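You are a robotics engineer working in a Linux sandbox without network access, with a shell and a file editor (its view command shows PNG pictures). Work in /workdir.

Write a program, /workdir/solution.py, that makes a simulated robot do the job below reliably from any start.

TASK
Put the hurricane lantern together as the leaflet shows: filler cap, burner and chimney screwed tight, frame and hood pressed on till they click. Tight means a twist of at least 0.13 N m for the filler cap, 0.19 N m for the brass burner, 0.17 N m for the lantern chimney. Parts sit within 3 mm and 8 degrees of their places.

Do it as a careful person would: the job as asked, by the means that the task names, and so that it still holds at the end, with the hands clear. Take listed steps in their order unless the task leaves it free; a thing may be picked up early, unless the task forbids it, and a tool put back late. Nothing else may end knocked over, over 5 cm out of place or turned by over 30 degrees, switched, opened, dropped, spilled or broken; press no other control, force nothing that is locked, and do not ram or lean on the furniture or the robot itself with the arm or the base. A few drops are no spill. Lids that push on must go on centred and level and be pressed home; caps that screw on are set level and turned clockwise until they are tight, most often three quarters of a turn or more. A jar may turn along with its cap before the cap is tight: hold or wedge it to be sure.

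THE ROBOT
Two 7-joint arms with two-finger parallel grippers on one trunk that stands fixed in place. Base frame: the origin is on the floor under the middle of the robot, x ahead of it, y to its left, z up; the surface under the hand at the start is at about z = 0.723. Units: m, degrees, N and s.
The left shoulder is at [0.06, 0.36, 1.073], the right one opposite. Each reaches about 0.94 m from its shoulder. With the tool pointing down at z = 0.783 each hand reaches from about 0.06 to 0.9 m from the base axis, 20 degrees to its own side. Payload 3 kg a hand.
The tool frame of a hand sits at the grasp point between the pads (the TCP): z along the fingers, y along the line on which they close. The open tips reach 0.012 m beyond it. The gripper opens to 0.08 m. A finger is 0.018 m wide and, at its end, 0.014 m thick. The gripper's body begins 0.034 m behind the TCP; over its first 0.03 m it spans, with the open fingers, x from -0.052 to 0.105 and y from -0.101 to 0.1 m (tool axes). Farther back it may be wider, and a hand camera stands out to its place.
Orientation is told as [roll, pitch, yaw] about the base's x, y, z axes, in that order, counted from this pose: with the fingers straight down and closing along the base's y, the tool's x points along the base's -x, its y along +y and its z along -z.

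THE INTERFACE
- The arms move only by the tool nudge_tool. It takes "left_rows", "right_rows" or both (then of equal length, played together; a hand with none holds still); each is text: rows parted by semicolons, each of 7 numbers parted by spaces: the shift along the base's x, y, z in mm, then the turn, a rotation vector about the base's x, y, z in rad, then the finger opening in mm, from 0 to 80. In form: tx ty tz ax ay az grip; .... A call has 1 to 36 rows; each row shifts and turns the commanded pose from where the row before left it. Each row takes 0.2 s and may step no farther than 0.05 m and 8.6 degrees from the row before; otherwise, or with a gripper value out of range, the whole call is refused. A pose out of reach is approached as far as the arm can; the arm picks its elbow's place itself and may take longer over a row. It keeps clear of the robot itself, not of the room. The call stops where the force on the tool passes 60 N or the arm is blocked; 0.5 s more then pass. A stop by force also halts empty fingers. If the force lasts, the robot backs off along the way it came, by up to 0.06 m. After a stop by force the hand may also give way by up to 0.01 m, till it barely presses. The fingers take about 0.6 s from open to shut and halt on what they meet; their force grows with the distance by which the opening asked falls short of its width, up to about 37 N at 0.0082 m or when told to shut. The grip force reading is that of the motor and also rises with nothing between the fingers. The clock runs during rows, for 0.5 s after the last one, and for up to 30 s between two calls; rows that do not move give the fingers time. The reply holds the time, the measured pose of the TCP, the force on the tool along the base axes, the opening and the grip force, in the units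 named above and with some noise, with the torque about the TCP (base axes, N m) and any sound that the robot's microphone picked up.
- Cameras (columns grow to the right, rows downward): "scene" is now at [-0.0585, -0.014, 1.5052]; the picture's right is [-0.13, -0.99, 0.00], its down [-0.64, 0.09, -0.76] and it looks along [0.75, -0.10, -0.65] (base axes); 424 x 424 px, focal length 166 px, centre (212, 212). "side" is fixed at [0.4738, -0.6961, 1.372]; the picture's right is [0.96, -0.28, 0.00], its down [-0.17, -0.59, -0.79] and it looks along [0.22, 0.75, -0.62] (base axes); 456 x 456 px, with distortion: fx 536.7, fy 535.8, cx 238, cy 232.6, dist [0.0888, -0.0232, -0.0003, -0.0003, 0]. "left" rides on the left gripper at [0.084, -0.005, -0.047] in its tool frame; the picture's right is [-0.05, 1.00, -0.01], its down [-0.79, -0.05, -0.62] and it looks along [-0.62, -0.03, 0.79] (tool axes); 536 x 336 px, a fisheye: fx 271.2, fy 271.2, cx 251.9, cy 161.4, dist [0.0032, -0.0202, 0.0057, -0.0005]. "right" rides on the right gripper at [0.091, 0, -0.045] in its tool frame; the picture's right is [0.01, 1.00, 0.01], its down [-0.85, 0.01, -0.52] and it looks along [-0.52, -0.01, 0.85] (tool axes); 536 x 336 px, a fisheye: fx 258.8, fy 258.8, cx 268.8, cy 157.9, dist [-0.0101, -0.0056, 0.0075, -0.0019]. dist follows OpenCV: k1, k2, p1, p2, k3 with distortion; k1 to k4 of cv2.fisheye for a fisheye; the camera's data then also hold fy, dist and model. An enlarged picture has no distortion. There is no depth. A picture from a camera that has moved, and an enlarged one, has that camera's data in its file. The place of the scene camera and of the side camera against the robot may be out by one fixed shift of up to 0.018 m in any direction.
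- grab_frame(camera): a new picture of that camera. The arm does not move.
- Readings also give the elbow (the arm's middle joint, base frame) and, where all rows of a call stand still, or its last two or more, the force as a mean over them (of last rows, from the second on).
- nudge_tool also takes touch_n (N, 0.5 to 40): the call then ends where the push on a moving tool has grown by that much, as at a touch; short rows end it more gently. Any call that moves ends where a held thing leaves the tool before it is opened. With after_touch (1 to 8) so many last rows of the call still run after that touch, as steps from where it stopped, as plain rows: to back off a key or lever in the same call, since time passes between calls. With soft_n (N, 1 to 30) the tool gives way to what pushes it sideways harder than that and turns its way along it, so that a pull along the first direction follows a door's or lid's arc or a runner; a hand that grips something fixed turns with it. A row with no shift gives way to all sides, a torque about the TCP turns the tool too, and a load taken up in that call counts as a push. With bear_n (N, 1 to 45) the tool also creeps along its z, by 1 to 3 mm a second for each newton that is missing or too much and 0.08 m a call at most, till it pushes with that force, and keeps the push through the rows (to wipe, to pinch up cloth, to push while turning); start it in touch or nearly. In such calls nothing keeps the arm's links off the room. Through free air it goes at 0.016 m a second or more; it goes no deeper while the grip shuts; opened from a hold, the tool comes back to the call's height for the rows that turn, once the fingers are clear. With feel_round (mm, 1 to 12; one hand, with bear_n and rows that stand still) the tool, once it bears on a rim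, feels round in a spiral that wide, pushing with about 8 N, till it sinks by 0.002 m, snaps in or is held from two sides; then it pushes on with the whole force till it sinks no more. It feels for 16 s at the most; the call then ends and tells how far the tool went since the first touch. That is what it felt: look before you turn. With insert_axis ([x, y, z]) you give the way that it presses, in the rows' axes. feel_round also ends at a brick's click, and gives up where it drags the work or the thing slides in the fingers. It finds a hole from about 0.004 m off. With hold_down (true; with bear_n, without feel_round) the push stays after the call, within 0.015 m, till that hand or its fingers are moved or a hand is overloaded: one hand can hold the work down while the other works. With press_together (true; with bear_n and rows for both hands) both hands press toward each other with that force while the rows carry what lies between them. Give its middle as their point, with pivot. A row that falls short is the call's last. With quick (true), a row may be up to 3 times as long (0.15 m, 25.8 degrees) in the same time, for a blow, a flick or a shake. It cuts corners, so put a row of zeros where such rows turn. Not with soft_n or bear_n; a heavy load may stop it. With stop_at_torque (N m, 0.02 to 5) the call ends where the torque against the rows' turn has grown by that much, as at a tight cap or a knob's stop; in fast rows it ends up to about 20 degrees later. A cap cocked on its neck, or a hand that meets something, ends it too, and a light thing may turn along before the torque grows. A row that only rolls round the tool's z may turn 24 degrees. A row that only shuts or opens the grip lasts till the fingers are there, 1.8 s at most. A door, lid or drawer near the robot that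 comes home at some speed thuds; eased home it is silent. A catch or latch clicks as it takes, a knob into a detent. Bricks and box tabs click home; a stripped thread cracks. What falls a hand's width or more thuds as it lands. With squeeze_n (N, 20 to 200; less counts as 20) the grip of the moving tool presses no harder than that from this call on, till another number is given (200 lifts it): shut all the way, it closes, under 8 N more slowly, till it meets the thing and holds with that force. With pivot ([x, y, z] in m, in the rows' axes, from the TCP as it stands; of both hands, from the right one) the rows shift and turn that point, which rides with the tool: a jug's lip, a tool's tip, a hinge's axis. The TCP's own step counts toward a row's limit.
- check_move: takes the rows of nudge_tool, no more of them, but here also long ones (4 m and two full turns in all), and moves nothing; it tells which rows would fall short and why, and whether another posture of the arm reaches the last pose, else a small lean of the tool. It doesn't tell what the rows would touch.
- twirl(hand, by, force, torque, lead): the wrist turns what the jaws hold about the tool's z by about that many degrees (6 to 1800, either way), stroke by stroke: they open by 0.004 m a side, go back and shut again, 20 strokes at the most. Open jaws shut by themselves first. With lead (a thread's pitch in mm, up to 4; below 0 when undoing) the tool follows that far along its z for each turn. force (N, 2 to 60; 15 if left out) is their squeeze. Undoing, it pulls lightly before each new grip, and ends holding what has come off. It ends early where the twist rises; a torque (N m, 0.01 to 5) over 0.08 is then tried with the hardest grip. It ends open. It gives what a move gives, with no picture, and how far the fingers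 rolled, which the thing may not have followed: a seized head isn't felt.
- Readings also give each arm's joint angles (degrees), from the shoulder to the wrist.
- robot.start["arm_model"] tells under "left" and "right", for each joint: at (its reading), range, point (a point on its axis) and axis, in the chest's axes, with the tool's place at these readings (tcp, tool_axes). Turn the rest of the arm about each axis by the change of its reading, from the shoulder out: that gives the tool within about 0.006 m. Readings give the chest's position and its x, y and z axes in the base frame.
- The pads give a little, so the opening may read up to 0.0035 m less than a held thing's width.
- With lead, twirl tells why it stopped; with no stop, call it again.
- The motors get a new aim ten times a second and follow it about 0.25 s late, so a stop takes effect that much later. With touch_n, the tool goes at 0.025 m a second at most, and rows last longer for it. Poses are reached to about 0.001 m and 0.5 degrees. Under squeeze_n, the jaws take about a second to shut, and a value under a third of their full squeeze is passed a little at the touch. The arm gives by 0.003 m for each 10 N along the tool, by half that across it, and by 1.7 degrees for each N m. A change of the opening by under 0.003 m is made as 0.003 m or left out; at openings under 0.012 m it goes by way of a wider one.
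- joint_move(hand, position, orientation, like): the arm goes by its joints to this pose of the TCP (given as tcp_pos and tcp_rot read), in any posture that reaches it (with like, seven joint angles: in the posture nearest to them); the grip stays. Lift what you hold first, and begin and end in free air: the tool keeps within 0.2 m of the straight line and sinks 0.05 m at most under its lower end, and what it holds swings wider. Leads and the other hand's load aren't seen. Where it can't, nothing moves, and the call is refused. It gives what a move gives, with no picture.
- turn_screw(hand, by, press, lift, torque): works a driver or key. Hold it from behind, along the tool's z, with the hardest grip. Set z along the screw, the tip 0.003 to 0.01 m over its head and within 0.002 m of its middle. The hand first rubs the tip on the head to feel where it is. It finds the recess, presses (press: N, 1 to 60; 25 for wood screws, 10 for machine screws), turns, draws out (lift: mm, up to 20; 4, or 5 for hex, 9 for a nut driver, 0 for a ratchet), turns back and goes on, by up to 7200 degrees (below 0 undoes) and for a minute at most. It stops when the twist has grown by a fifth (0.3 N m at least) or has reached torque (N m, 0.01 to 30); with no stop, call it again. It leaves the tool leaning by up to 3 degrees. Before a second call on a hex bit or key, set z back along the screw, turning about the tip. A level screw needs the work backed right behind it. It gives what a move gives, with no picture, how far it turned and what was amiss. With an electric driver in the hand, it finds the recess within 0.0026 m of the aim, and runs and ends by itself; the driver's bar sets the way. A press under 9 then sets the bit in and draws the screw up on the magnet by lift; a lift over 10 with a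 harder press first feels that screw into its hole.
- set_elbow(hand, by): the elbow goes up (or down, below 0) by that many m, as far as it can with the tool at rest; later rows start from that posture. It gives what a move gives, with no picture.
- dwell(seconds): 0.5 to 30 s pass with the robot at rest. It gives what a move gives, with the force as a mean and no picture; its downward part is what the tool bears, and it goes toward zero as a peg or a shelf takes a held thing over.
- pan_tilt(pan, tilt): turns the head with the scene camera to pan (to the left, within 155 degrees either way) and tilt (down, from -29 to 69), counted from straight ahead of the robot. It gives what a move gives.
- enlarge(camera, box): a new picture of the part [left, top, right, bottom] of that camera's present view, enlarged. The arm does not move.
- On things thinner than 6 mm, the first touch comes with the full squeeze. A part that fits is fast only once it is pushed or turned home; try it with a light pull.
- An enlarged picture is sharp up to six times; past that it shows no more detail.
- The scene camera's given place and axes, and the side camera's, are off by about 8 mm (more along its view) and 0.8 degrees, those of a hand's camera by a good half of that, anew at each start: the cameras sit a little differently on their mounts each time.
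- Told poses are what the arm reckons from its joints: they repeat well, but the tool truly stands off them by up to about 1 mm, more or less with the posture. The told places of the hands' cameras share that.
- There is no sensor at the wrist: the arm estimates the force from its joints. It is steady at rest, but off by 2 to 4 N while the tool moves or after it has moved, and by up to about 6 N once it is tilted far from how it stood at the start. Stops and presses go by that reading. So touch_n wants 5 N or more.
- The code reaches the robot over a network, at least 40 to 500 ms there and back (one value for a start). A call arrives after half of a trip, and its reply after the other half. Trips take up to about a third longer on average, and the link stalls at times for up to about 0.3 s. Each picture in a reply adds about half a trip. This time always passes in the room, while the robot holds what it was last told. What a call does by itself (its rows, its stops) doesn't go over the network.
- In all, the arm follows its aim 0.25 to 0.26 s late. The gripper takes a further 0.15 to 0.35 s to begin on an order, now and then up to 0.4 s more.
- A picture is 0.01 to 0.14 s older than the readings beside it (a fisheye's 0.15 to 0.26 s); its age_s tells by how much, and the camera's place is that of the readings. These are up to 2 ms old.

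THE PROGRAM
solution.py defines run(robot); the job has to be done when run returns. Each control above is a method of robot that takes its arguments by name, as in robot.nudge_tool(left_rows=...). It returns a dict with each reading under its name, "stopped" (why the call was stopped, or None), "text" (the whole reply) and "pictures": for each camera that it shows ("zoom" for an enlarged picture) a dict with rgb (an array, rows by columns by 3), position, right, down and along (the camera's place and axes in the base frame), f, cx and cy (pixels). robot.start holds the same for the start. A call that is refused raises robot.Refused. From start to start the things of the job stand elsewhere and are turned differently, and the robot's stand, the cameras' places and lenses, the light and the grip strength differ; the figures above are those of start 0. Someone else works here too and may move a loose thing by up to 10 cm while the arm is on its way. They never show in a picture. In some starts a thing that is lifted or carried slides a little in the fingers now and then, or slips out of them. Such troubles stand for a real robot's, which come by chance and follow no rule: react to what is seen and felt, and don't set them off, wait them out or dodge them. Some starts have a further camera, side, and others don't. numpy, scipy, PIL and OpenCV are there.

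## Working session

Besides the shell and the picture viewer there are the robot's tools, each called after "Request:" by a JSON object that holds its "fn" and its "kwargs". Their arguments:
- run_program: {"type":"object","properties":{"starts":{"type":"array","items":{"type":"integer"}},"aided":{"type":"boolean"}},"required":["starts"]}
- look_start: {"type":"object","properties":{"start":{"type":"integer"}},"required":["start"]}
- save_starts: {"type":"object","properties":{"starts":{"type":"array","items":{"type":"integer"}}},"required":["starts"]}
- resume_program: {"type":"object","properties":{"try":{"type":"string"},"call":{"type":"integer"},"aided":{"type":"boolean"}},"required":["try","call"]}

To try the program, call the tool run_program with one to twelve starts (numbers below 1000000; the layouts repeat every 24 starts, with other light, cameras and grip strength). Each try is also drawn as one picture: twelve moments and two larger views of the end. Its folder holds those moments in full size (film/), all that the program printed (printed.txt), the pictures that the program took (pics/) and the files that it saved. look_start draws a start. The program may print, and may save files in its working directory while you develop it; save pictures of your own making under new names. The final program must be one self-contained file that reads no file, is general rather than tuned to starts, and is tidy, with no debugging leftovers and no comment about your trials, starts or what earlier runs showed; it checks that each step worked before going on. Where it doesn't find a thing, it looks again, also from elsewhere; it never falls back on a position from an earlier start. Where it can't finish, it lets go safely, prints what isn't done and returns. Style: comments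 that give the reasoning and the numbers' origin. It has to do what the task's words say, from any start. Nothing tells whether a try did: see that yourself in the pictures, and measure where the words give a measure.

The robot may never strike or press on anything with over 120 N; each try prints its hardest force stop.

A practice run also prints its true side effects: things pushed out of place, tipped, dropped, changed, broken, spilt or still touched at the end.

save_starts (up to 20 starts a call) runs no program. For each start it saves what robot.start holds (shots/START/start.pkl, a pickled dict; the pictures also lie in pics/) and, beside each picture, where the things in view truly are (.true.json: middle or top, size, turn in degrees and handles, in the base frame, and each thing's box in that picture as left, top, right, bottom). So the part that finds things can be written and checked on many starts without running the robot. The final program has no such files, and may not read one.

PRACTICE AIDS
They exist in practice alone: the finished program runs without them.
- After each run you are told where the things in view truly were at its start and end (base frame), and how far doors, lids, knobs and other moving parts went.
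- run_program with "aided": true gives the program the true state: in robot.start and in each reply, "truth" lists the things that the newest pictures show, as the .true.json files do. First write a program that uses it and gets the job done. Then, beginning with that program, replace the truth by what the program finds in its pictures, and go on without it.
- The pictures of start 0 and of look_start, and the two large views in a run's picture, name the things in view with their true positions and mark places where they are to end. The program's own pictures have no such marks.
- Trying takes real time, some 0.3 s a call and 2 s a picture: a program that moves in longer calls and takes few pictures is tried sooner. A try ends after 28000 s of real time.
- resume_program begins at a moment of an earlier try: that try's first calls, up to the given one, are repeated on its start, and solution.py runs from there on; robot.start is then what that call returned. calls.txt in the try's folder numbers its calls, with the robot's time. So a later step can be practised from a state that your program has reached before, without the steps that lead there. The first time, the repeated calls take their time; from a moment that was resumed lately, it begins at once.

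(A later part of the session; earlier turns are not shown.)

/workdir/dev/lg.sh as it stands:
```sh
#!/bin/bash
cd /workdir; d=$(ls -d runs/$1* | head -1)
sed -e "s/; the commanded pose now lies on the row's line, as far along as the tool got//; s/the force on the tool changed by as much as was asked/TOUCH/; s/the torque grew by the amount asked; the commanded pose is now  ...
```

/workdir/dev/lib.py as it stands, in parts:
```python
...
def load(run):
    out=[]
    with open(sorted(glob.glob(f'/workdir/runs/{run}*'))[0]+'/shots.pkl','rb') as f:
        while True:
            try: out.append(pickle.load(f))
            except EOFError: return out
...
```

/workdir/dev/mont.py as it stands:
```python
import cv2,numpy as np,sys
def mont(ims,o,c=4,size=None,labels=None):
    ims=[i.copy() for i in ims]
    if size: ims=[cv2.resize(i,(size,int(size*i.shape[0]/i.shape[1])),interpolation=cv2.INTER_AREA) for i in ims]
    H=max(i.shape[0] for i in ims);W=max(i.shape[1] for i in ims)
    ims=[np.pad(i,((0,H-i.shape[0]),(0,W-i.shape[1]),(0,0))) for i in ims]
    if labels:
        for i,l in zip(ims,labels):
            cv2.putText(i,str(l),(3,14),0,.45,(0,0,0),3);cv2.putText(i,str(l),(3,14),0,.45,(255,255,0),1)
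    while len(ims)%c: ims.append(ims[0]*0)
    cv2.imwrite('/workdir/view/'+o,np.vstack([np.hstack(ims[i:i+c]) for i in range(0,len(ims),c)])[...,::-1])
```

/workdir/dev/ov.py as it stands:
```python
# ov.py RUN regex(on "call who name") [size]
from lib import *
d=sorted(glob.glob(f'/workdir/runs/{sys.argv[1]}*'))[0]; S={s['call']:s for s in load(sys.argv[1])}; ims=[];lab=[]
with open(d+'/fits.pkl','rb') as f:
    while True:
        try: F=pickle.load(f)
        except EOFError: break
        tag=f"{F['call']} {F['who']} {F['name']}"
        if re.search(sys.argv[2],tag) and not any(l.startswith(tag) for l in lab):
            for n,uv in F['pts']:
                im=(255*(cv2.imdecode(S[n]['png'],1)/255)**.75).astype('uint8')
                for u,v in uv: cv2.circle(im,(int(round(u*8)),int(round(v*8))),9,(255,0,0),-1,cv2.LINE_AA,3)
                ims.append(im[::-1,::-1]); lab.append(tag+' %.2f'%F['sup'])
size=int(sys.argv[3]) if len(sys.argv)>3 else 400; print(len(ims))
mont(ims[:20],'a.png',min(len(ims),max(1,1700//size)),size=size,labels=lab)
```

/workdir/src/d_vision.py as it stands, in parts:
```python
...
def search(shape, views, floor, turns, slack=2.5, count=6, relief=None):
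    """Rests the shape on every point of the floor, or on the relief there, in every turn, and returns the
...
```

View /workdir/runs/035_start29/film/10_428s.png

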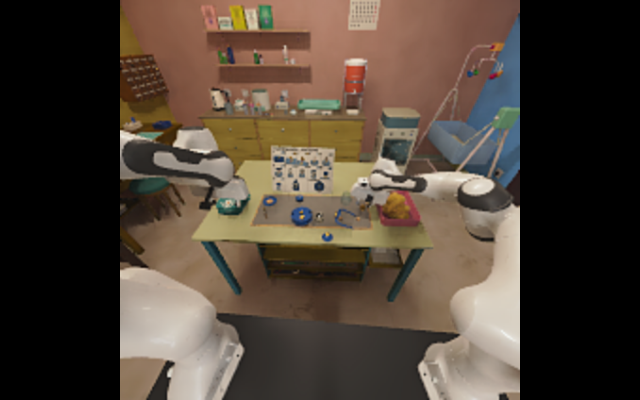

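```bash
cd /workdir && for r in runs/027* runs/031*; do dev/lg.sh $(basename $r); done | grep '<< inspect' | grep 'high home' | python3 -c "
import sys,re,collections
D=collections.defaultdict(list)
for l in sys.stdin:
    m=re.search(r'inspect (\w+) high home off \[(.*?)\]',l); D[m[1]].append(float(m[2].split()[2]))
for k,v in D.items(): print(k,len(v),min(v),max(v))"
dev/lg.sh 035_start26 | awk '/CHECK.* wick/,/CHECK.* cone/' | grep -E -A4 '>> shove' | cut -c1-150; dev/lg.sh 035_start26 | awk '/CHECK.* globe/,/CHECK.* guard/' | grep -E 'plan|pick|TROUBLE|LIES|DROP|<< inspect|CHECK|<< find' | cut -c1-200 | head -50
```

```text
cap 20 0.1 1.1
burner 19 -0.8 0.2
wick 18 -0.8 0.2
cone 18 -0.6 0.1
plate 18 -0.3 0.3
globe 17 -0.5 0.6
guard 16 -0.6 0.4
frame 17 -1.2 0.3
chimney 17 -0.2 3.3
hood 16 -0.9 -0.0
>> shove wick left (718s)
 #312 travel t669/11.5 l [899. 247.7 768.1] [0. 25.1 179.8] F[-0.9 0.5 -0.9] Mz0.05 w0.0 
 #313 shove t674/8.0 l [878.5 212.8 748.6] [0.1 25.1 179.7] F[-3.8 -0.8 1.4] Mz-0.01 w0.0 ["row 22: TOUCH"]
 #314 shove t677/2.7 l [881. 216.6 767.5] [0. 25.1 179.8] F[-1.3 -1.3 -1.6] Mz0.19 w0.0 
 #315 raise_elbow t682/3.2 {by: 0.2} l [881.5 217.7 767.7] [0. 25.1 179.9] F[0.8 0.6 -2.4] Mz-0.07 w0.0 [left hand out of reach, approached as far as 
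--
>> shove wick left (904s)
 #362 travel t820/11.6 l [905.3 189.4 763.3] [-0.2 41.9 168.6] F[-2.6 -0.3 -1.1] Mz0.22 w0.0 
 #363 travel t821/0.8 l [905.4 189.7 763.6] [-0.2 41.9 168.6] F[-2.7 -0.4 -1.2] Mz0.21 w0.0 
 #364 shove t824/5.0 l [893.8 189.1 744.9] [-0.2 42. 168.7] F[-3.3 -0.3 0.1] Mz0.1 w0.0 ["row 13: TOUCH"]
 #365 shove t826/2.9 l [897.6 188.5 764.4] [-0.2 42.1 168.2] F[-0.9 -0.6 -0.2] Mz0.13 w0.0 
CHECKPOINT globe call 517
>> pick globe (1341s)
<< plan right lean 10 cost 0.3 w52 from tilt 0 T:globe [838, -178, 768] y140 t0 z[730, 806]
 fit pick globe [837.7 -177.3 729.9] d [0.3 -0. 0.3] tilt 0.1 sup 0.43 err[-0.3 0.7 -0.1] t0
 #530 pick t1201/1.0 r [838.8 -177.3 827.] [0.1 -10.3 15.1] F[-0.5 -0.6 2.4] Mz0.14 w67.1 
 #531 pick t1203/1.3 r [838.6 -177.5 811.4] [0.1 -10.3 15.1] F[-2.4 1.9 2.2] Mz-0.02 w67.1 
 #532 pick t1205/2.7 {squeeze_n: 20} r [838.6 -177.4 811.5] [0.1 -10.3 15.1] F[-2.3 2. 2.2] Mz0.0 w51.9 
 #533 pick t1207/2.8 r [838.4 -177.3 831.9] [0.1 -10.3 15.1] F[-0.8 -0.2 0.2] Mz-0.04 w51.9 
DROP globe 10 16
!! TROUBLE insert the held thing left the tool T:globe [917, -134, 763] y151 t102 z[704, 821]
<< inspect plate high missing off [-0.7 -1. -0.8] tilt 0.4 T:tank [710, -43, 755] y-93 t0 z[730, 779] | T:plate [811, -75, 735] y-76 t0 z[730, 739]
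<< find_parts plate 1 t0/0 | globe 646 t110/102 | guard 2 t1/0 | frame 1 t75/75 | chimney 0 t0/0 | hood 1 t7/8
!! LIES T:plate [811, -75, 735] y-76 t0 z[730, 739] rel [101. -32. -20.]
<< inspect plate high missing off [100.9 -31.6 -59.6] tilt 0.2 T:tank [710, -43, 755] y-93 t0 z[730, 779] | T:plate [811, -75, 735] y-76 t0 z[730, 739]
>> pick plate (1524s)
<< plan right lean 0 cost 0.8 w19 from tilt 0 T:plate [811, -75, 735] y-76 t0 z[730, 739]
 fit pick plate [811.1 -74.9 729.2] d [0.7 -0.5 -0.2] tilt 0.2 sup 0.57 err[0.1 0.1 -0.9] t0
 #583 pick t1343/1.1 r [787.3 -99. 760.2] [0.1 -0.1 135.] F[-0.7 0.3 2.7] Mz0.05 w28.9 
 #584 pick t1345/2.1 r [787.2 -98.6 743.8] [0.1 -0.1 135.] F[-0.3 -0.3 1.8] Mz0.12 w28.9 
 #585 pick t1347/0.9 r [787.4 -99. 745.] [0.1 -0.1 135.] F[0. -0.6 1.6] Mz0.06 w28.9 
 #586 pick t1348/1.7 r [788. -98.2 745.3] [0. -0.1 135.] F[-0.7 0.6 0.8] Mz0.14 w19.1 [row 1: the force on the tool passed its limit at 64 N (the readings are from after the stop); the commanded pose 
!! TROUBLE pick row 1: the force on the tool passed its limit at 64 N (the readings are from after the stop); the commanded pose is now the measured one T:plate [812, -75, 735] y-77 t0 z[730, 739]
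<< find_parts plate 1 t0/0 | globe 1 t102/102 | guard 0 t0/0 | frame 0 t75/75 | chimney 0 t0/0 | hood 1 t8/8
!! LIES T:plate [811, -75, 735] y-77 t0 z[730, 739] rel [101. -32. -20.]
<< inspect plate high missing off [101.4 -32. -59.7] tilt 0.2 T:tank [710, -43, 755] y-94 t0 z[730, 779] | T:plate [811, -75, 735] y-77 t0 z[730, 739]
>> pick plate (1632s)
<< plan right lean 0 cost 0.8 w19 from tilt 0 T:plate [811, -75, 735] y-77 t0 z[730, 739]
 fit pick plate [811.5 -75.8 729.4] d [0.2 -0.8 0.3] tilt 0.2 sup 0.56 err[0.5 -0.8 -0.7] t0
 #628 pick t1438/0.9 r [788.1 -99.6 760.] [-0.1 0. 134.9] F[-0.9 -1.2 2.5] Mz0.01 w29.3 
 #629 pick t1440/2.3 r [787.3 -100.1 743.6] [0. 0. 134.9] F[1.1 0.3 2.] Mz0.09 w29.3 
 #630 pick t1442/0.8 r [787.5 -99.8 744.7] [-0.1 0. 134.9] F[0. -0.7 2.2] Mz0.05 w29.3 
 #631 pick t1443/1.7 r [787.4 -99.8 745.9] [0. 0. 134.9] F[0.1 -0.2 1.4] Mz0.02 w19.1 
 #632 pick t1445/2.4 r [787.4 -99.8 764.9] [0. 0. 134.9] F[-0.9 -0.5 -0.3] Mz0.05 w19.1 
<< inspect plate high home off [0.1 -0.2 0.2] tilt 0.4 T:tank [710, -44, 755] y-94 t0 z[730, 779] | T:plate [711, -44, 795] y175 t0 z[790, 799]
CHECKPOINT globe call 645
<< inspect globe high missing off [218.7 -55.3 -23.] tilt 101.7 T:tank [710, -44, 755] y-94 t0 z[730, 779] | T:globe [917, -134, 763] y151 t102 z[704, 821]
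>> pick globe (1708s)
<< plan right lean 60 cost 8.0 w52 ASIDE [726. 148. 730.] tilt 0 from tilt 102 T:globe [917, -134, 763] y151 t102 z[704, 821]
 fit pick globe [928.4 -97.9 770.4] d [0.4 0.4 0.5] tilt 101.8 sup 0.43 err[0.2 0.7 23.9] t102
 #658 pick t1505/1.1 r [902.9 -175.1 822.1] [19.4 40.4 -97.7] F[0.4 -1. 2.4] Mz0.06 w66.7 
 #659 pick t1510/3.2 r [902.9 -174.9 757.8] [19.4 40.4 -97.7] F[-1.8 1.2 2.] Mz0.07 w66.7 
 #660 pick t1512/3.0 {squeeze_n: 20} r [902.9 -174.9 757.9] [19.4 40.4 -97.7] F[-1.9 1.2 2.1] Mz0.07 w51.9 
 #661 pick t1514/3.2 r [902.8 -174.9 777.8] [19.4 40.3 -97.7] F[-1.7 -0.4 0.6] Mz-0.13 w51.9 
>> pick globe (1778s)
<< plan left lean 0 cost 0.0 w52 from tilt 0 T:globe [740, 152, 768] y-58 t0 z[730, 806]
 fit pick globe [739.8 151.4 729.6] d [-0.1 0. 0.6] tilt 0.1 sup 0.55 err[-0.3 -0.6 -0.4] t0
 #679 pick t1565/0.9 l [739.8 151.4 826.9] [0. 0.1 -15.] F[-1. -0.8 -1.] Mz-0.1 w67.1 
 #680 pick t1567/1.2 l [740.1 151.4 810.] [0. 0.1 -15.] F[0.9 -1.2 -0.9] Mz-0.01 w67.1 
 #681 pick t1569/2.6 {squeeze_n: 20} l [740.1 151.4 810.] [0. 0. -15.] F[0.6 -1.5 -0.9] Mz-0.02 w50.7 
 #682 pick t1571/3.2 l [739.7 151.5 829.9] [0. 0.1 -15.] F[1.3 -2.3 -2.8] Mz0.12 w50.7 
```

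```bash
cd /workdir && dev/lg.sh 035_start26 | awk '/#682 /,/CHECK.* guard/' | cut -c1-150 | awk 'NR<=22 || /TROUBLE|TOUCH/' | head -45; echo; dev/lg.sh 035_start26 | awk '/CHECK.* chimney/,0' | grep -E 'plan|pick|TROUBLE|LIES' | tail -n +9| cut -c1-170 | head -20
```

```text
 #682 pick t1571/3.2 l [739.7 151.5 829.9] [0. 0.1 -15.] F[1.3 -2.3 -2.8] Mz0.12 w50.7 
 fit check_hold globe [739.1 151.4 749.3] d [-0.1 -0.3 -0.2] tilt 0.0 sup 0.53 err[-0.9 -0.6 -0.7] t0
 fit check_hold globe [739.1 151.3 749.3] d [-0.1 -0.3 -0.2] tilt 0.0 sup 0.53 err[-0.9 -0.7 -0.7] t0
>> insert globe (1791s)
 #684 travel t1576/5.1 l [710.7 -43.6 890.4] [0.1 -0.1 -33.3] F[1.3 -2. -1.2] Mz0.08 w50.3 
 fit check_hold globe [710. -43.2 808.2] d [-0.4 0.4 -1.6] tilt 0.9 sup 0.31 err[-1.5 0.1 0.8] t0
 fit check_hold globe [705.8 -42.1 808.] d [-4.7 1.5 -1.8] tilt 12.5 sup 0.33 err[2.5 -2. -5.5] t0
 fit lower tank [709.8 -43.9 730.2] d [-0.2 0. 0.5] tilt 0.0 yaw -93.1 sup 0.56 err[-0.2 0.1 0.2] t0
 #687 lower t1579/1.7 l [712.2 -45.1 883.9] [0.1 1. -33.3] F[0.7 -1.3 -4.] Mz0.06 w50.3 
 #688 lower t1581/2.3 l [712.2 -45.1 881.8] [0.1 1.1 -33.3] F[0.6 -1.4 -3.7] Mz0.13 w50.3 ["row 4: TOUCH"]
 #689 insert t1582/2.0 l [712.4 -45. 885.1] [0.1 1. -33.2] F[-0.4 -1.6 -3.] Mz0.11 w50.3 
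 fit check_hold globe [710.2 -43.7 802.4] d [-0.2 0.1 -0.5] tilt 0.4 sup 0.34 err[-1.6 0.1 2.2] t1
 fit check_hold globe [710.5 -43.8 800.9] d [0.2 -0. -2.1] tilt 1.2 sup 0.45 err[-0.8 -0.2 0.2] t1
 fit lower tank [709.9 -43.9 730.4] d [0.1 -0. 0.2] tilt 0.0 yaw -93.0 sup 0.55 err[-0.1 0.1 0.4] t0
 #692 lower t1585/1.6 l [711.5 -43.9 886.9] [0.1 -0.1 -33.3] F[-0.7 -1.3 -2.7] Mz0.04 w50.3 
 #693 lower t1587/3.3 l [711.9 -44.1 881.8] [0.1 0. -33.3] F[0.3 -1.2 -1.7] Mz0.05 w50.3 ["row 6: TOUCH"]
 #694 insert t1588/2.3 l [711.9 -44.4 887.9] [0.1 -0.1 -33.2] F[0.5 -1.5 -2.7] Mz-0.01 w50.3 
 fit check_hold globe [710.5 -43.5 803.6] d [-0.9 0.6 0.] tilt 0.9 sup 0.45 err[-1. 0.2 0.2] t1
 fit check_hold globe [710.5 -43.4 803.7] d [-0.9 0.6 0.] tilt 0.9 sup 0.46 err[-1. 0.3 0.2] t1
 fit lower tank [709.9 -43.9 730.5] d [-0. 0.1 0.1] tilt 0.0 yaw -93.0 sup 0.55 err[-0.1 0.1 0.5] t0
 #697 lower t1591/1.5 l [709.9 -43.9 887.5] [-0.1 -0.8 -33.2] F[-0.3 -0.8 -2.9] Mz0.09 w50.3 
 #698 lower t1593/3.4 l [709.4 -44.1 882.7] [-0.1 -0.8 -33.2] F[-0.3 -2.6 -1.7] Mz0.01 w50.3 ["row 6: TOUCH"]
 #703 lower t1599/3.4 l [711.5 -43.5 882.3] [-0.2 -0.7 -33.2] F[0.1 -1.2 -1.5] Mz0.08 w50.3 ["row 5: TOUCH"]
 #708 lower t1605/3.7 l [710.6 -44.7 881.7] [0.1 -1.2 -33.2] F[0.5 -1.1 -1.] Mz0.0 w50.3 ["row 6: TOUCH"]
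 #713 lower t1611/2.8 l [709.8 -43.2 881.6] [-0.3 -2.3 -33.3] F[0.4 -0.8 -2.3] Mz0.09 w50.3 ["row 5: TOUCH"]
 #718 lower t1617/3.5 l [711. -45.3 882.4] [0.2 -2.1 -33.3] F[-1.4 -1. -3.4] Mz-0.01 w50.3 ["row 5: TOUCH"]
 #723 lower t1623/3.4 l [712.3 -43.9 882.4] [-0.1 -2.8 -33.2] F[0.5 -2.5 -1.2] Mz0.04 w50.3 ["row 5: TOUCH"]
 #728 lower t1629/3.4 l [709.7 -43.8 880.7] [0.2 -3.2 -33.3] F[1.4 -0.6 -2.6] Mz-0.02 w50.3 ["row 5: TOUCH"]
 #733 lower t1635/4.3 l [711.8 -43.4 882.3] [0.1 -2.1 -33.3] F[0.7 -0.4 -1.8] Mz0.02 w50.3 ["row 6: TOUCH"]
 #738 lower t1641/3.0 l [709.5 -45.6 882.1] [0.2 -2.1 -33.3] F[0.5 -1.7 0.1] Mz0.06 w50.3 ["row 5: TOUCH"]
 #743 lower t1646/3.4 l [709.5 -43.5 882.3] [0.1 -2.1 -33.3] F[1. -2.5 -0.5] Mz0.01 w50.3 ["row 5: TOUCH"]
 #748 lower t1652/2.9 l [711.8 -45.2 881.5] [0.2 -2.1 -33.3] F[0.5 -2.6 -0.8] Mz-0.04 w50.3 ["row 5: TOUCH"]
 #753 lower t1658/3.7 l [710.4 -42.3 882.1] [0. -2.8 -33.3] F[-1.1 -1. -1.8] Mz0.12 w50.3 ["row 5: TOUCH"]
 #758 lower t1664/3.3 l [710.5 -45.3 881.9] [0. -2.8 -33.3] F[-1.4 -0.5 1.1] Mz-0.16 w50.3 ["row 5: TOUCH"]
!! TROUBLE insert it does not go in T:globe [711, -45, 841] y-78 t0 z[803, 879]

!! LIES T:chimney [674, 56, 748] y-61 t155 z[718, 778] rel [-37. 97. -7.]
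>> pick chimney (2400s)
<< plan right lean 130 cost 25.7 w49 ASIDE [756. -295. 756.] tilt 95 from tilt 156 T:chimney [674, 56, 748] y-61 t155 z[718, 778]
 fit pick chimney [670.7 49.6 763.2] d [0.6 -0.6 0.8] tilt 155.9 sup 0.78 err[-0.1 -0.3 12.] t155
 #970 pick t2133/1.0 r [667.2 55.4 794.3] [-25.2 34.5 105.] F[-0.8 0.8 0.] Mz-0.09 w57.7 
 #971 pick t2136/4.1 r [668. 55.9 760.5] [-25.2 34.5 105.] F[-0.6 -0.3 2.1] Mz-0.03 w57.7 
 #972 pick t2138/3.4 r [667.7 56.4 762.] [-25.3 34.7 104.9] F[-1. 0.8 6.3] Mz-0.12 w13.3 
!! TROUBLE pick it is not in the fingers as it should be T:chimney [662, 50, 756] y-70 t85 z[723, 788]
!! LIES T:chimney [666, 40, 755] y-71 t90 z[720, 790] rel [-45. 81. 0.]
>> pick chimney (2521s)
<< plan x lean 0 cost 999 from tilt 90 T:chimney [666, 40, 755] y-71 t90 z[720, 790]
!! TROUBLE pick no hand can get at it T:chimney [666, 40, 755] y-71 t90 z[720, 790]
```

```bash
cd /workdir/dev && python3 - <<'E'
from lib import *
for s in load('035_start26'):
    if 640<s['call']<646 or 683<=s['call']<=760 and 'check' in s['tag']:
        t=s['truth']; print(s['call'],s['tag'][:14],*[(n,np.round(1000*np.array(t[n]['centre']),1),t[n]['tilt']) for n in('tank','plate','globe')],round(s['width'],1))
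E
python3 ov.py 035_start26 '^(690 check|691 lower|755 check|756 lower)' 420
```

```text
642 look_from/look ('tank', array([710., -44., 755.]), 0) ('plate', array([711., -44., 795.]), 0) ('globe', array([ 917., -134.,  763.]), 102) 79.6
644 look_from/look ('tank', array([710., -44., 755.]), 0) ('plate', array([711., -44., 795.]), 0) ('globe', array([ 917., -134.,  763.]), 102) 79.6
683 check_hold/pic ('tank', array([710., -44., 755.]), 0) ('plate', array([711., -44., 795.]), 0) ('globe', array([740., 152., 788.]), 0) 50.7
685 check_hold/low ('tank', array([710., -44., 755.]), 0) ('plate', array([711., -44., 795.]), 0) ('globe', array([711., -43., 845.]), 0) 50.3
690 check_hold/low ('tank', array([710., -44., 755.]), 0) ('plate', array([711., -44., 795.]), 0) ('globe', array([712., -44., 839.]), 1) 50.3
695 check_hold/low ('tank', array([710., -44., 755.]), 0) ('plate', array([711., -44., 795.]), 0) ('globe', array([712., -44., 842.]), 1) 50.3
700 check_hold/low ('tank', array([710., -44., 755.]), 0) ('plate', array([711., -43., 795.]), 0) ('globe', array([709., -44., 841.]), 0) 50.3
705 check_hold/low ('tank', array([710., -44., 755.]), 0) ('plate', array([711., -43., 795.]), 0) ('globe', array([711., -43., 841.]), 1) 50.3
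710 check_hold/low ('tank', array([710., -44., 755.]), 0) ('plate', array([710., -43., 795.]), 0) ('globe', array([710., -44., 842.]), 1) 50.3
715 check_hold/low ('tank', array([710., -44., 755.]), 0) ('plate', array([710., -43., 795.]), 0) ('globe', array([710., -43., 842.]), 0) 50.3
720 check_hold/low ('tank', array([710., -44., 755.]), 0) ('plate', array([710., -43., 795.]), 0) ('globe', array([711., -44., 841.]), 1) 50.3
725 check_hold/low ('tank', array([710., -44., 755.]), 0) ('plate', array([710., -43., 795.]), 0) ('globe', array([712., -44., 841.]), 0) 50.3
730 check_hold/low ('tank', array([710., -44., 755.]), 0) ('plate', array([711., -44., 795.]), 0) ('globe', array([710., -44., 842.]), 1) 50.3
735 check_hold/low ('tank', array([710., -44., 755.]), 0) ('plate', array([711., -44., 795.]), 0) ('globe', array([712., -43., 841.]), 0) 50.3
740 check_hold/low ('tank', array([710., -44., 755.]), 0) ('plate', array([711., -44., 795.]), 0) ('globe', array([709., -45., 841.]), 0) 50.3
745 check_hold/low ('tank', array([710., -44., 755.]), 0) ('plate', array([711., -44., 795.]), 0) ('globe', array([709., -42., 841.]), 0) 50.3
750 check_hold/low ('tank', array([710., -44., 755.]), 0) ('plate', array([711., -44., 795.]), 0) ('globe', array([712., -44., 842.]), 1) 50.3
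755 check_hold/low ('tank', array([710., -44., 755.]), 0) ('plate', array([711., -44., 795.]), 0) ('globe', array([711., -42., 841.]), 0) 50.3
4
```

View /workdir/view/a.png

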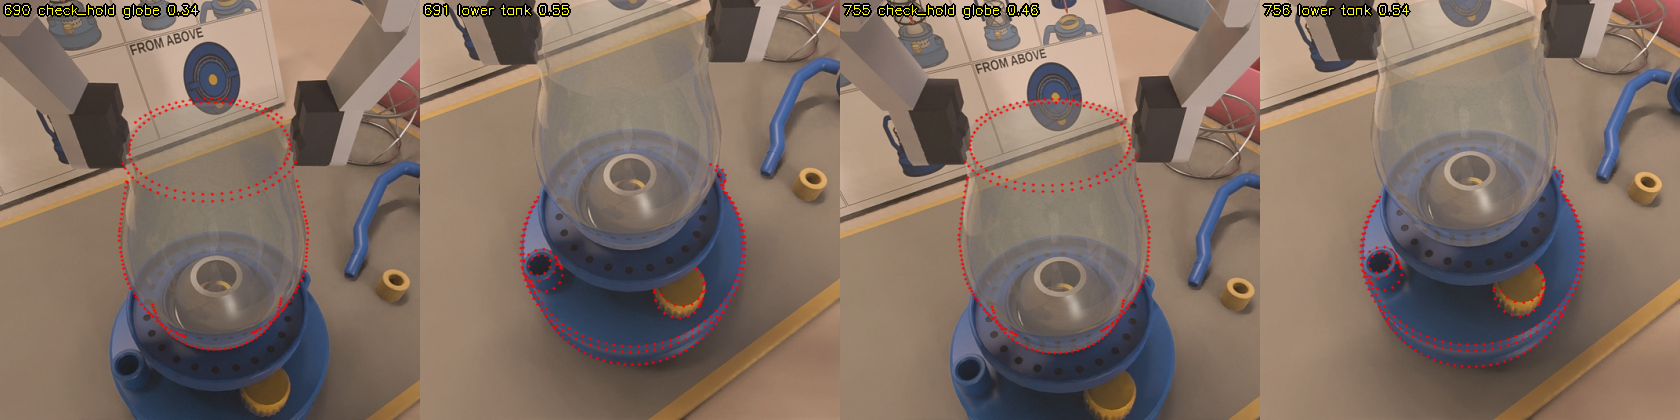

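```bash
cd /workdir && cat > dev/hops.sh <<'E'
#!/bin/bash
for p in "$@"; do for r in /workdir/runs/$p*; do /workdir/dev/lg.sh $(basename $r); done; done | python3 -c "
import sys,re,collections
D=collections.defaultdict(list);cur=None
for l in sys.stdin:
    if l.startswith('>> insert'): cur=l.split()[2]; D[cur].append(0)
    elif re.match(r' #\d+ lower',l): D[cur][-1]+=.5
for k,v in D.items(): v=[int(x) for x in v if x]; print(k,len(v),'first go',v.count(1),sorted(x for x in v if x>1))"
E
chmod +x dev/hops.sh; dev/hops.sh 027 031 034 035; dev/lg.sh 035_start37 | awk '/CHECK.* globe/,/CHECK.* guard/' | grep -E 'TOUCH|TROUB' | cut -c1-140 | head -8;  dev/lg.sh 035_start37 | awk '/CHECK.* wick/,/CHECK.* cone/' | grep -E 'LIES|TROUB|DROP|<< find' | cut -c1-140
```

```text
cap 29 first go 29 []
burner 28 first go 26 [3, 3]
wick 22 first go 20 [6, 11]
cone 27 first go 27 []
plate 26 first go 26 []
globe 24 first go 17 [2, 3, 5, 11, 12, 15, 15]
guard 23 first go 23 []
frame 24 first go 21 [2, 3, 8]
chimney 21 first go 21 []
hood 21 first go 21 []
!! TROUBLE insert the held thing left the tool T:globe [846, 25, 763] y-74 t0 z[725, 800]
 #556 lower t1330/6.5 l [764. 168.8 875.3] [0.2 -30.4 -18.7] F[-1.5 0.2 -0.6] Mz0.08 w49.9 ["row 4: TOUCH"]
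 #561 lower t1336/4.3 l [765. 168.3 875.4] [0.5 -30.7 -18.8] F[-1.7 -0.3 -0.8] Mz0.12 w49.9 ["row 5: TOUCH"]
 #566 lower t1342/5.8 l [763.4 168.6 875.2] [0.5 -30.8 -18.8] F[-0.9 0. -0.7] Mz0.08 w49.9 ["row 5: TOUCH"]
 #571 lower t1348/5.9 l [764.9 169. 875.] [0.5 -30.7 -18.8] F[-0.5 -0.9 -2.] Mz0.19 w49.9 ["row 5: TOUCH"]
 #576 lower t1354/5.7 l [763.9 167.8 874.9] [0.6 -30.8 -18.8] F[0. 1.4 -0.8] Mz0.05 w49.9 ["row 5: TOUCH"]
 #581 lower t1360/5.0 l [763.9 169.7 875.1] [0. -31.2 -18.6] F[0.2 -1.1 -0.2] Mz0.13 w49.9 ["row 4: TOUCH"]
 #586 lower t1365/3.7 l [764.4 167.9 875.2] [0.5 -31. -18.9] F[-0.1 1.8 0.4] Mz0.08 w49.9 ["row 5: TOUCH"]
DROP wick 8 35
!! TROUBLE insert the held thing left the tool T:wick [765, 380, 750] y144 t91 z[742, 757]
<< find_parts wick 645 t94/91 | cone 0 t0/0 | plate 1 t0/0 | globe 2 t0/0 | guard 0 t2/0 | frame 0 t77/77 | chimney 1 t0/0 | hood 1 t0/0
!! LIES T:wick [765, 380, 750] y144 t91 z[742, 757] rel [2. 210. 1.]
!! TROUBLE pick no hand can get at it T:wick [765, 380, 750] y144 t91 z[742, 757]
<< find_parts wick 648 t94/91 | cone 1 t0/0 | plate 1 t0/0 | globe 2 t1/0 | guard 1 t0/0 | frame 1 t77/77 | chimney 1 t1/0 | hood 1 t0/0
!! LIES T:wick [765, 380, 750] y144 t91 z[742, 757] rel [2. 210. 1.]
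!! TROUBLE pick no hand can get at it T:wick [765, 380, 750] y144 t91 z[742, 757]
```

```bash
cd /workdir/dev && python3 - <<'E'
from lib import *
import os
rows=[]
for d in sorted(glob.glob('/workdir/runs/0[23]*')):
    b=os.path.basename(d)
    if b[:3] not in('027','031','034','035') or not os.path.exists(d+'/shots.pkl'): continue
    seq=[];last=0
    for s in load(b):
        if s['part']=='globe' and s['tag'].startswith('check_hold/lower'):
            t=s['truth']; e=(t['globe']['yaw']-t['plate']['yaw'],1000*(np.array(t['globe']['centre'])-t['plate']['centre'])[:2])
            if s['call']-last>6: seq.append([])
            seq[-1].append(e); last=s['call']
    for q in seq: rows.append((len(q),b,round(q[0][0]%30),round(q[0][0]%22.5),round(q[0][0]%36),q[0][1].round(),round(q[-1][0]%30),q[-1][1].round()))
for r in sorted(rows,key=lambda r:r[0]): print(*r)
E
```

```text
1 027_start14 14 22 8 [0. 1.] 14 [0. 1.]
1 027_start15 17 17 17 [0. 0.] 17 [0. 0.]
1 027_start16 11 18 5 [-1.  0.] 11 [-1.  0.]
1 027_start17 19 12 25 [0. 0.] 19 [0. 0.]
1 027_start19 6 6 24 [0. 0.] 6 [0. 0.]
1 027_start23 17 17 17 [0. 0.] 17 [0. 0.]
1 027_start3 19 19 19 [ 0. -1.] 19 [ 0. -1.]
1 031_start49 7 7 7 [-1.  1.] 7 [-1.  1.]
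1 031_start56 19 12 7 [1. 0.] 19 [1. 0.]
1 031_start58 15 8 21 [1. 0.] 15 [1. 0.]
1 031_start61 26 11 20 [-1.  1.] 26 [-1.  1.]
1 031_start66 20 20 2 [1. 2.] 20 [1. 2.]
1 031_start69 23 0 23 [0. 0.] 23 [0. 0.]
1 031_start70 26 11 20 [0. 2.] 26 [0. 2.]
1 034_start24 29 6 11 [-79.  49.] 29 [-79.  49.]
1 035_start27 21 21 21 [1. 0.] 21 [1. 0.]
1 035_start32 21 21 3 [0. 0.] 21 [0. 0.]
2 027_start7 23 16 29 [1. 1.] 23 [0. 0.]
3 027_start12 17 10 23 [ 0. -1.] 18 [2. 1.]
5 031_start59 25 10 1 [0. 0.] 25 [1. 1.]
11 035_start34 13 6 19 [ 1. -1.] 13 [2. 2.]
12 035_start37 18 3 12 [0. 0.] 16 [-1. -2.]
15 035_start26 17 17 35 [0. 1.] 17 [0. 2.]
15 035_start37 18 3 12 [0. 0.] 18 [ 2. -2.]
```

```bash
cd /workdir && for r in runs/027* runs/031* runs/034* runs/035*; do b=$(basename $r); dev/lg.sh $b | awk -v b=$b '/^>> insert/{if(n>4)print b,p,n/2; p=$3;n=0} / #[0-9]+ lower/{n++} END{if(n>4)print b,p,n/2}'; done; cat dev/t4.py dev/t5.py dev/ed.py
```

```text
027_start12 globe 3
031_start59 burner 3
031_start59 globe 5
031_start70 burner 3
035_start26 globe 15
035_start27 wick 11
035_start27 frame 8
035_start34 globe 11
035_start37 globe 15
035_start37 globe 12
035_start39 wick 6
035_start39 frame 3
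from t1 import *
import lib
for k in map(int,sys.argv[1:]):
    f=pickle.load(open(f'found_{k}.pkl','rb')); T=load(CAL[k]['dir'])[-1]['truth']; b=Job(FakeRobot(k)); b.lantern,*b.loose=make_parts(f['scale']); b.lantern.pose=Pose(*f['tank'])
    rim,st=make_board(f['scale']); b.board=Thing(rim,Pose(*f['board'])); b.stands=Thing(st,b.board.pose)
    for p in b.loose:
        t=T[p.name]; p.pose=Pose(*f['parts'][p.name]) if t['tilt']>3 or p.name=='frame' else Pose(np.r_[t['centre'][:2],t['foot_top_z'][0]]*1000)
        if p.shape.is_round and t['tilt']>3: p.pose.R=about(Z, heading(p.pose.axis) + 90) @ about(X, p.pose.tilt)
    t0=time.time(); spot=b.choose_spot(); o=['%d spot %s d %s gap %.0f %.0fs'%(k,spot.p[:2].round(),[round(a.distance(spot.p)) for a in b.arms],min(np.linalg.norm((t.cloud-spot.p)[:,:2],axis=1).min() for t in b.standing(b.lantern))-60,time.time()-t0)]
    def show(p,goal):
        c0,a,gr,g,G,_=b.plan(p,goal,b.arms)
        b.arm=a; c=b.relief(p).costs(a,[p.pose@g,G@g],gr.opening); lean=angle_between(g.axis,-Z)*np.sign(-g.R[2,0]+1e-9)
        if c.sum()>2.5 or (p.grips.index(gr)!=(p.name=='plate')): o.append('%s %s g%d l%.0f c%.1f+%.1f'%(p.name,a.name[0],p.grips.index(gr),lean,*c))
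        return G
    for _ in range(4):
        d,an=b.lantern.pose.gap(spot)
        if d<8 and an<12: break
        b.lantern.pose=show(b.lantern,spot)
    for p in list(b.loose):
        show(p,b.seat(p,p.entry if p.off_axis else p.lowered)); b.lantern.shape=b.lantern.shape.joined(p.shape,p.seat); b.loose.remove(p)
    print(' | '.join(o),'%.0fs'%(time.time()-t0),flush=True)
# Monte Carlo of fallen poses against the planner: t5.py N LAYOUTS
from lib import *
import lib
from t1 import FakeRobot,CAL
N=int(sys.argv[1]); tot=collections.Counter(); bad=collections.Counter(); steps=collections.Counter(); tm=[]
for k in map(int,sys.argv[2:]):
  rng=np.random.default_rng(k)
  f=pickle.load(open(f'found_{k}.pkl','rb')); b=Job(FakeRobot(k)); b.lantern,*b.loose=make_parts(f['scale']); b.lantern.pose=Pose(*f['tank'])
  rim,st=make_board(f['scale']); b.board=Thing(rim,Pose(*f['board'])); b.stands=Thing(st,b.board.pose)
  for p in b.loose: p.pose=Pose(*f['parts'][p.name])
  b.lantern.pose=b.choose_spot()
  for p in list(b.loose):
    home=p.middle; rests=[r for r in p.rests if r]
    for i in range(N):
        rest=rests[rng.integers(len(rests))] if rng.random()<.4 else rests[0]; rel=b.relief(p)
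        while True:
            s=home+rng.random()*(b.lantern.pose.p-home)+rng.normal(0,45,3); s[2]=b.board.pose.p[2]
            if (abs(b.board.pose.local(s))>b.board.shape.cloud.max(0))[:2].any(): s[2]-=6.5
            R=about(Z,rng.uniform(0,360))@about(X,rest); p.pose=Pose(s+p.shape.rest(R),R)
            if rel.depths(p.cloud)[0].max()<1 and s[0]>530: break
        o=['L%d %s %d at %s h%.0f rel %s gap %.0f'%(k,p.name,rest,s[:2].round(),heading(p.pose.axis),(s-b.lantern.pose.p)[:2].round(),gaps(p.cloud,b.clutter(p)).min())]; ok=False; undo=[]
        for j in range(5):
            t0=time.time(); P=b.next_plan(p,b.arms); tm.append(time.time()-t0)
            if P.cost>=100 or P.cost>=70 and not b.gettable(p):
                t0=time.time(); sh=b.plan_shove(p); tm.append(time.time()-t0)
                if sh: o.append('SHOVE %s'%sh[2][:2].round()); undo.append((p,p.pose)); p.pose=p.pose.moved(sh[2]); continue
                Q=b.obstacle(p)
                if Q:
                    if Q is b.lantern: sp=b.choose_spot(); P=b.plan(Q,sp,b.arms)
                    else: P=b.plan_aside(Q,b.arms)
                    o.append('MOVE %s c%.0f %s'%(Q.name,P.cost,P.goal and (P.goal.p-Q.pose.p)[:2].round()))
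                    if P.cost<100: undo.append((Q,Q.pose)); Q.pose=P.goal; continue
                if P.cost>=100: break
            wl=lambda T:angle_between(T.axis,-Z)*np.sign(-T.R[2,0]+1e-9)
            o.append('%s w%.0f %.0f>%.0f c%.0f'%(P.arm.name[0],P.grip.width,wl(p.pose@P.grasp),wl(P.goal@P.grasp),P.cost))
            if not P.aside: ok=P.cost<60; break
            p.pose=P.goal; o[-1]+=' t%.0f f%.0f'%(P.goal.tilt,p.cloud[:,2].min()-b.board.pose.p[2]); p.pose=p.settled(p.pose,b.board.pose.p[2])
        for Q,ps in undo[::-1]: Q.pose=ps
        tot[p.name]+=1; bad[p.name]+=not ok; steps[p.name]+=j
        if not ok or undo: print('ok ' if ok else '',' | '.join(o),flush=True)
    b.adopt(p)
print({n:(bad[n],tot[n],round(steps[n]/tot[n],1)) for n in tot},'time mean %.1f max %.1f'%(np.mean(tm),max(tm)))
def sub(f,a,b):
    import glob
    f=glob.glob(f'/workdir/src/{f}_*.py')[0] if len(f)==1 else f
    s=open(f).read(); assert s.count(a)==1,(f,a,s.count(a)); open(f,'w').write(s.replace(a,b))
def between(f,a,b,new):
    import glob
    f=glob.glob(f'/workdir/src/{f}_*.py')[0] if len(f)==1 else f
    s=open(f).read(); assert s.count(a)==1,(f,a,s.count(a)); i=s.index(a); j=s.index(b,i+1) if b else len(s); open(f,'w').write(s[:i]+new+s[j:])
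```

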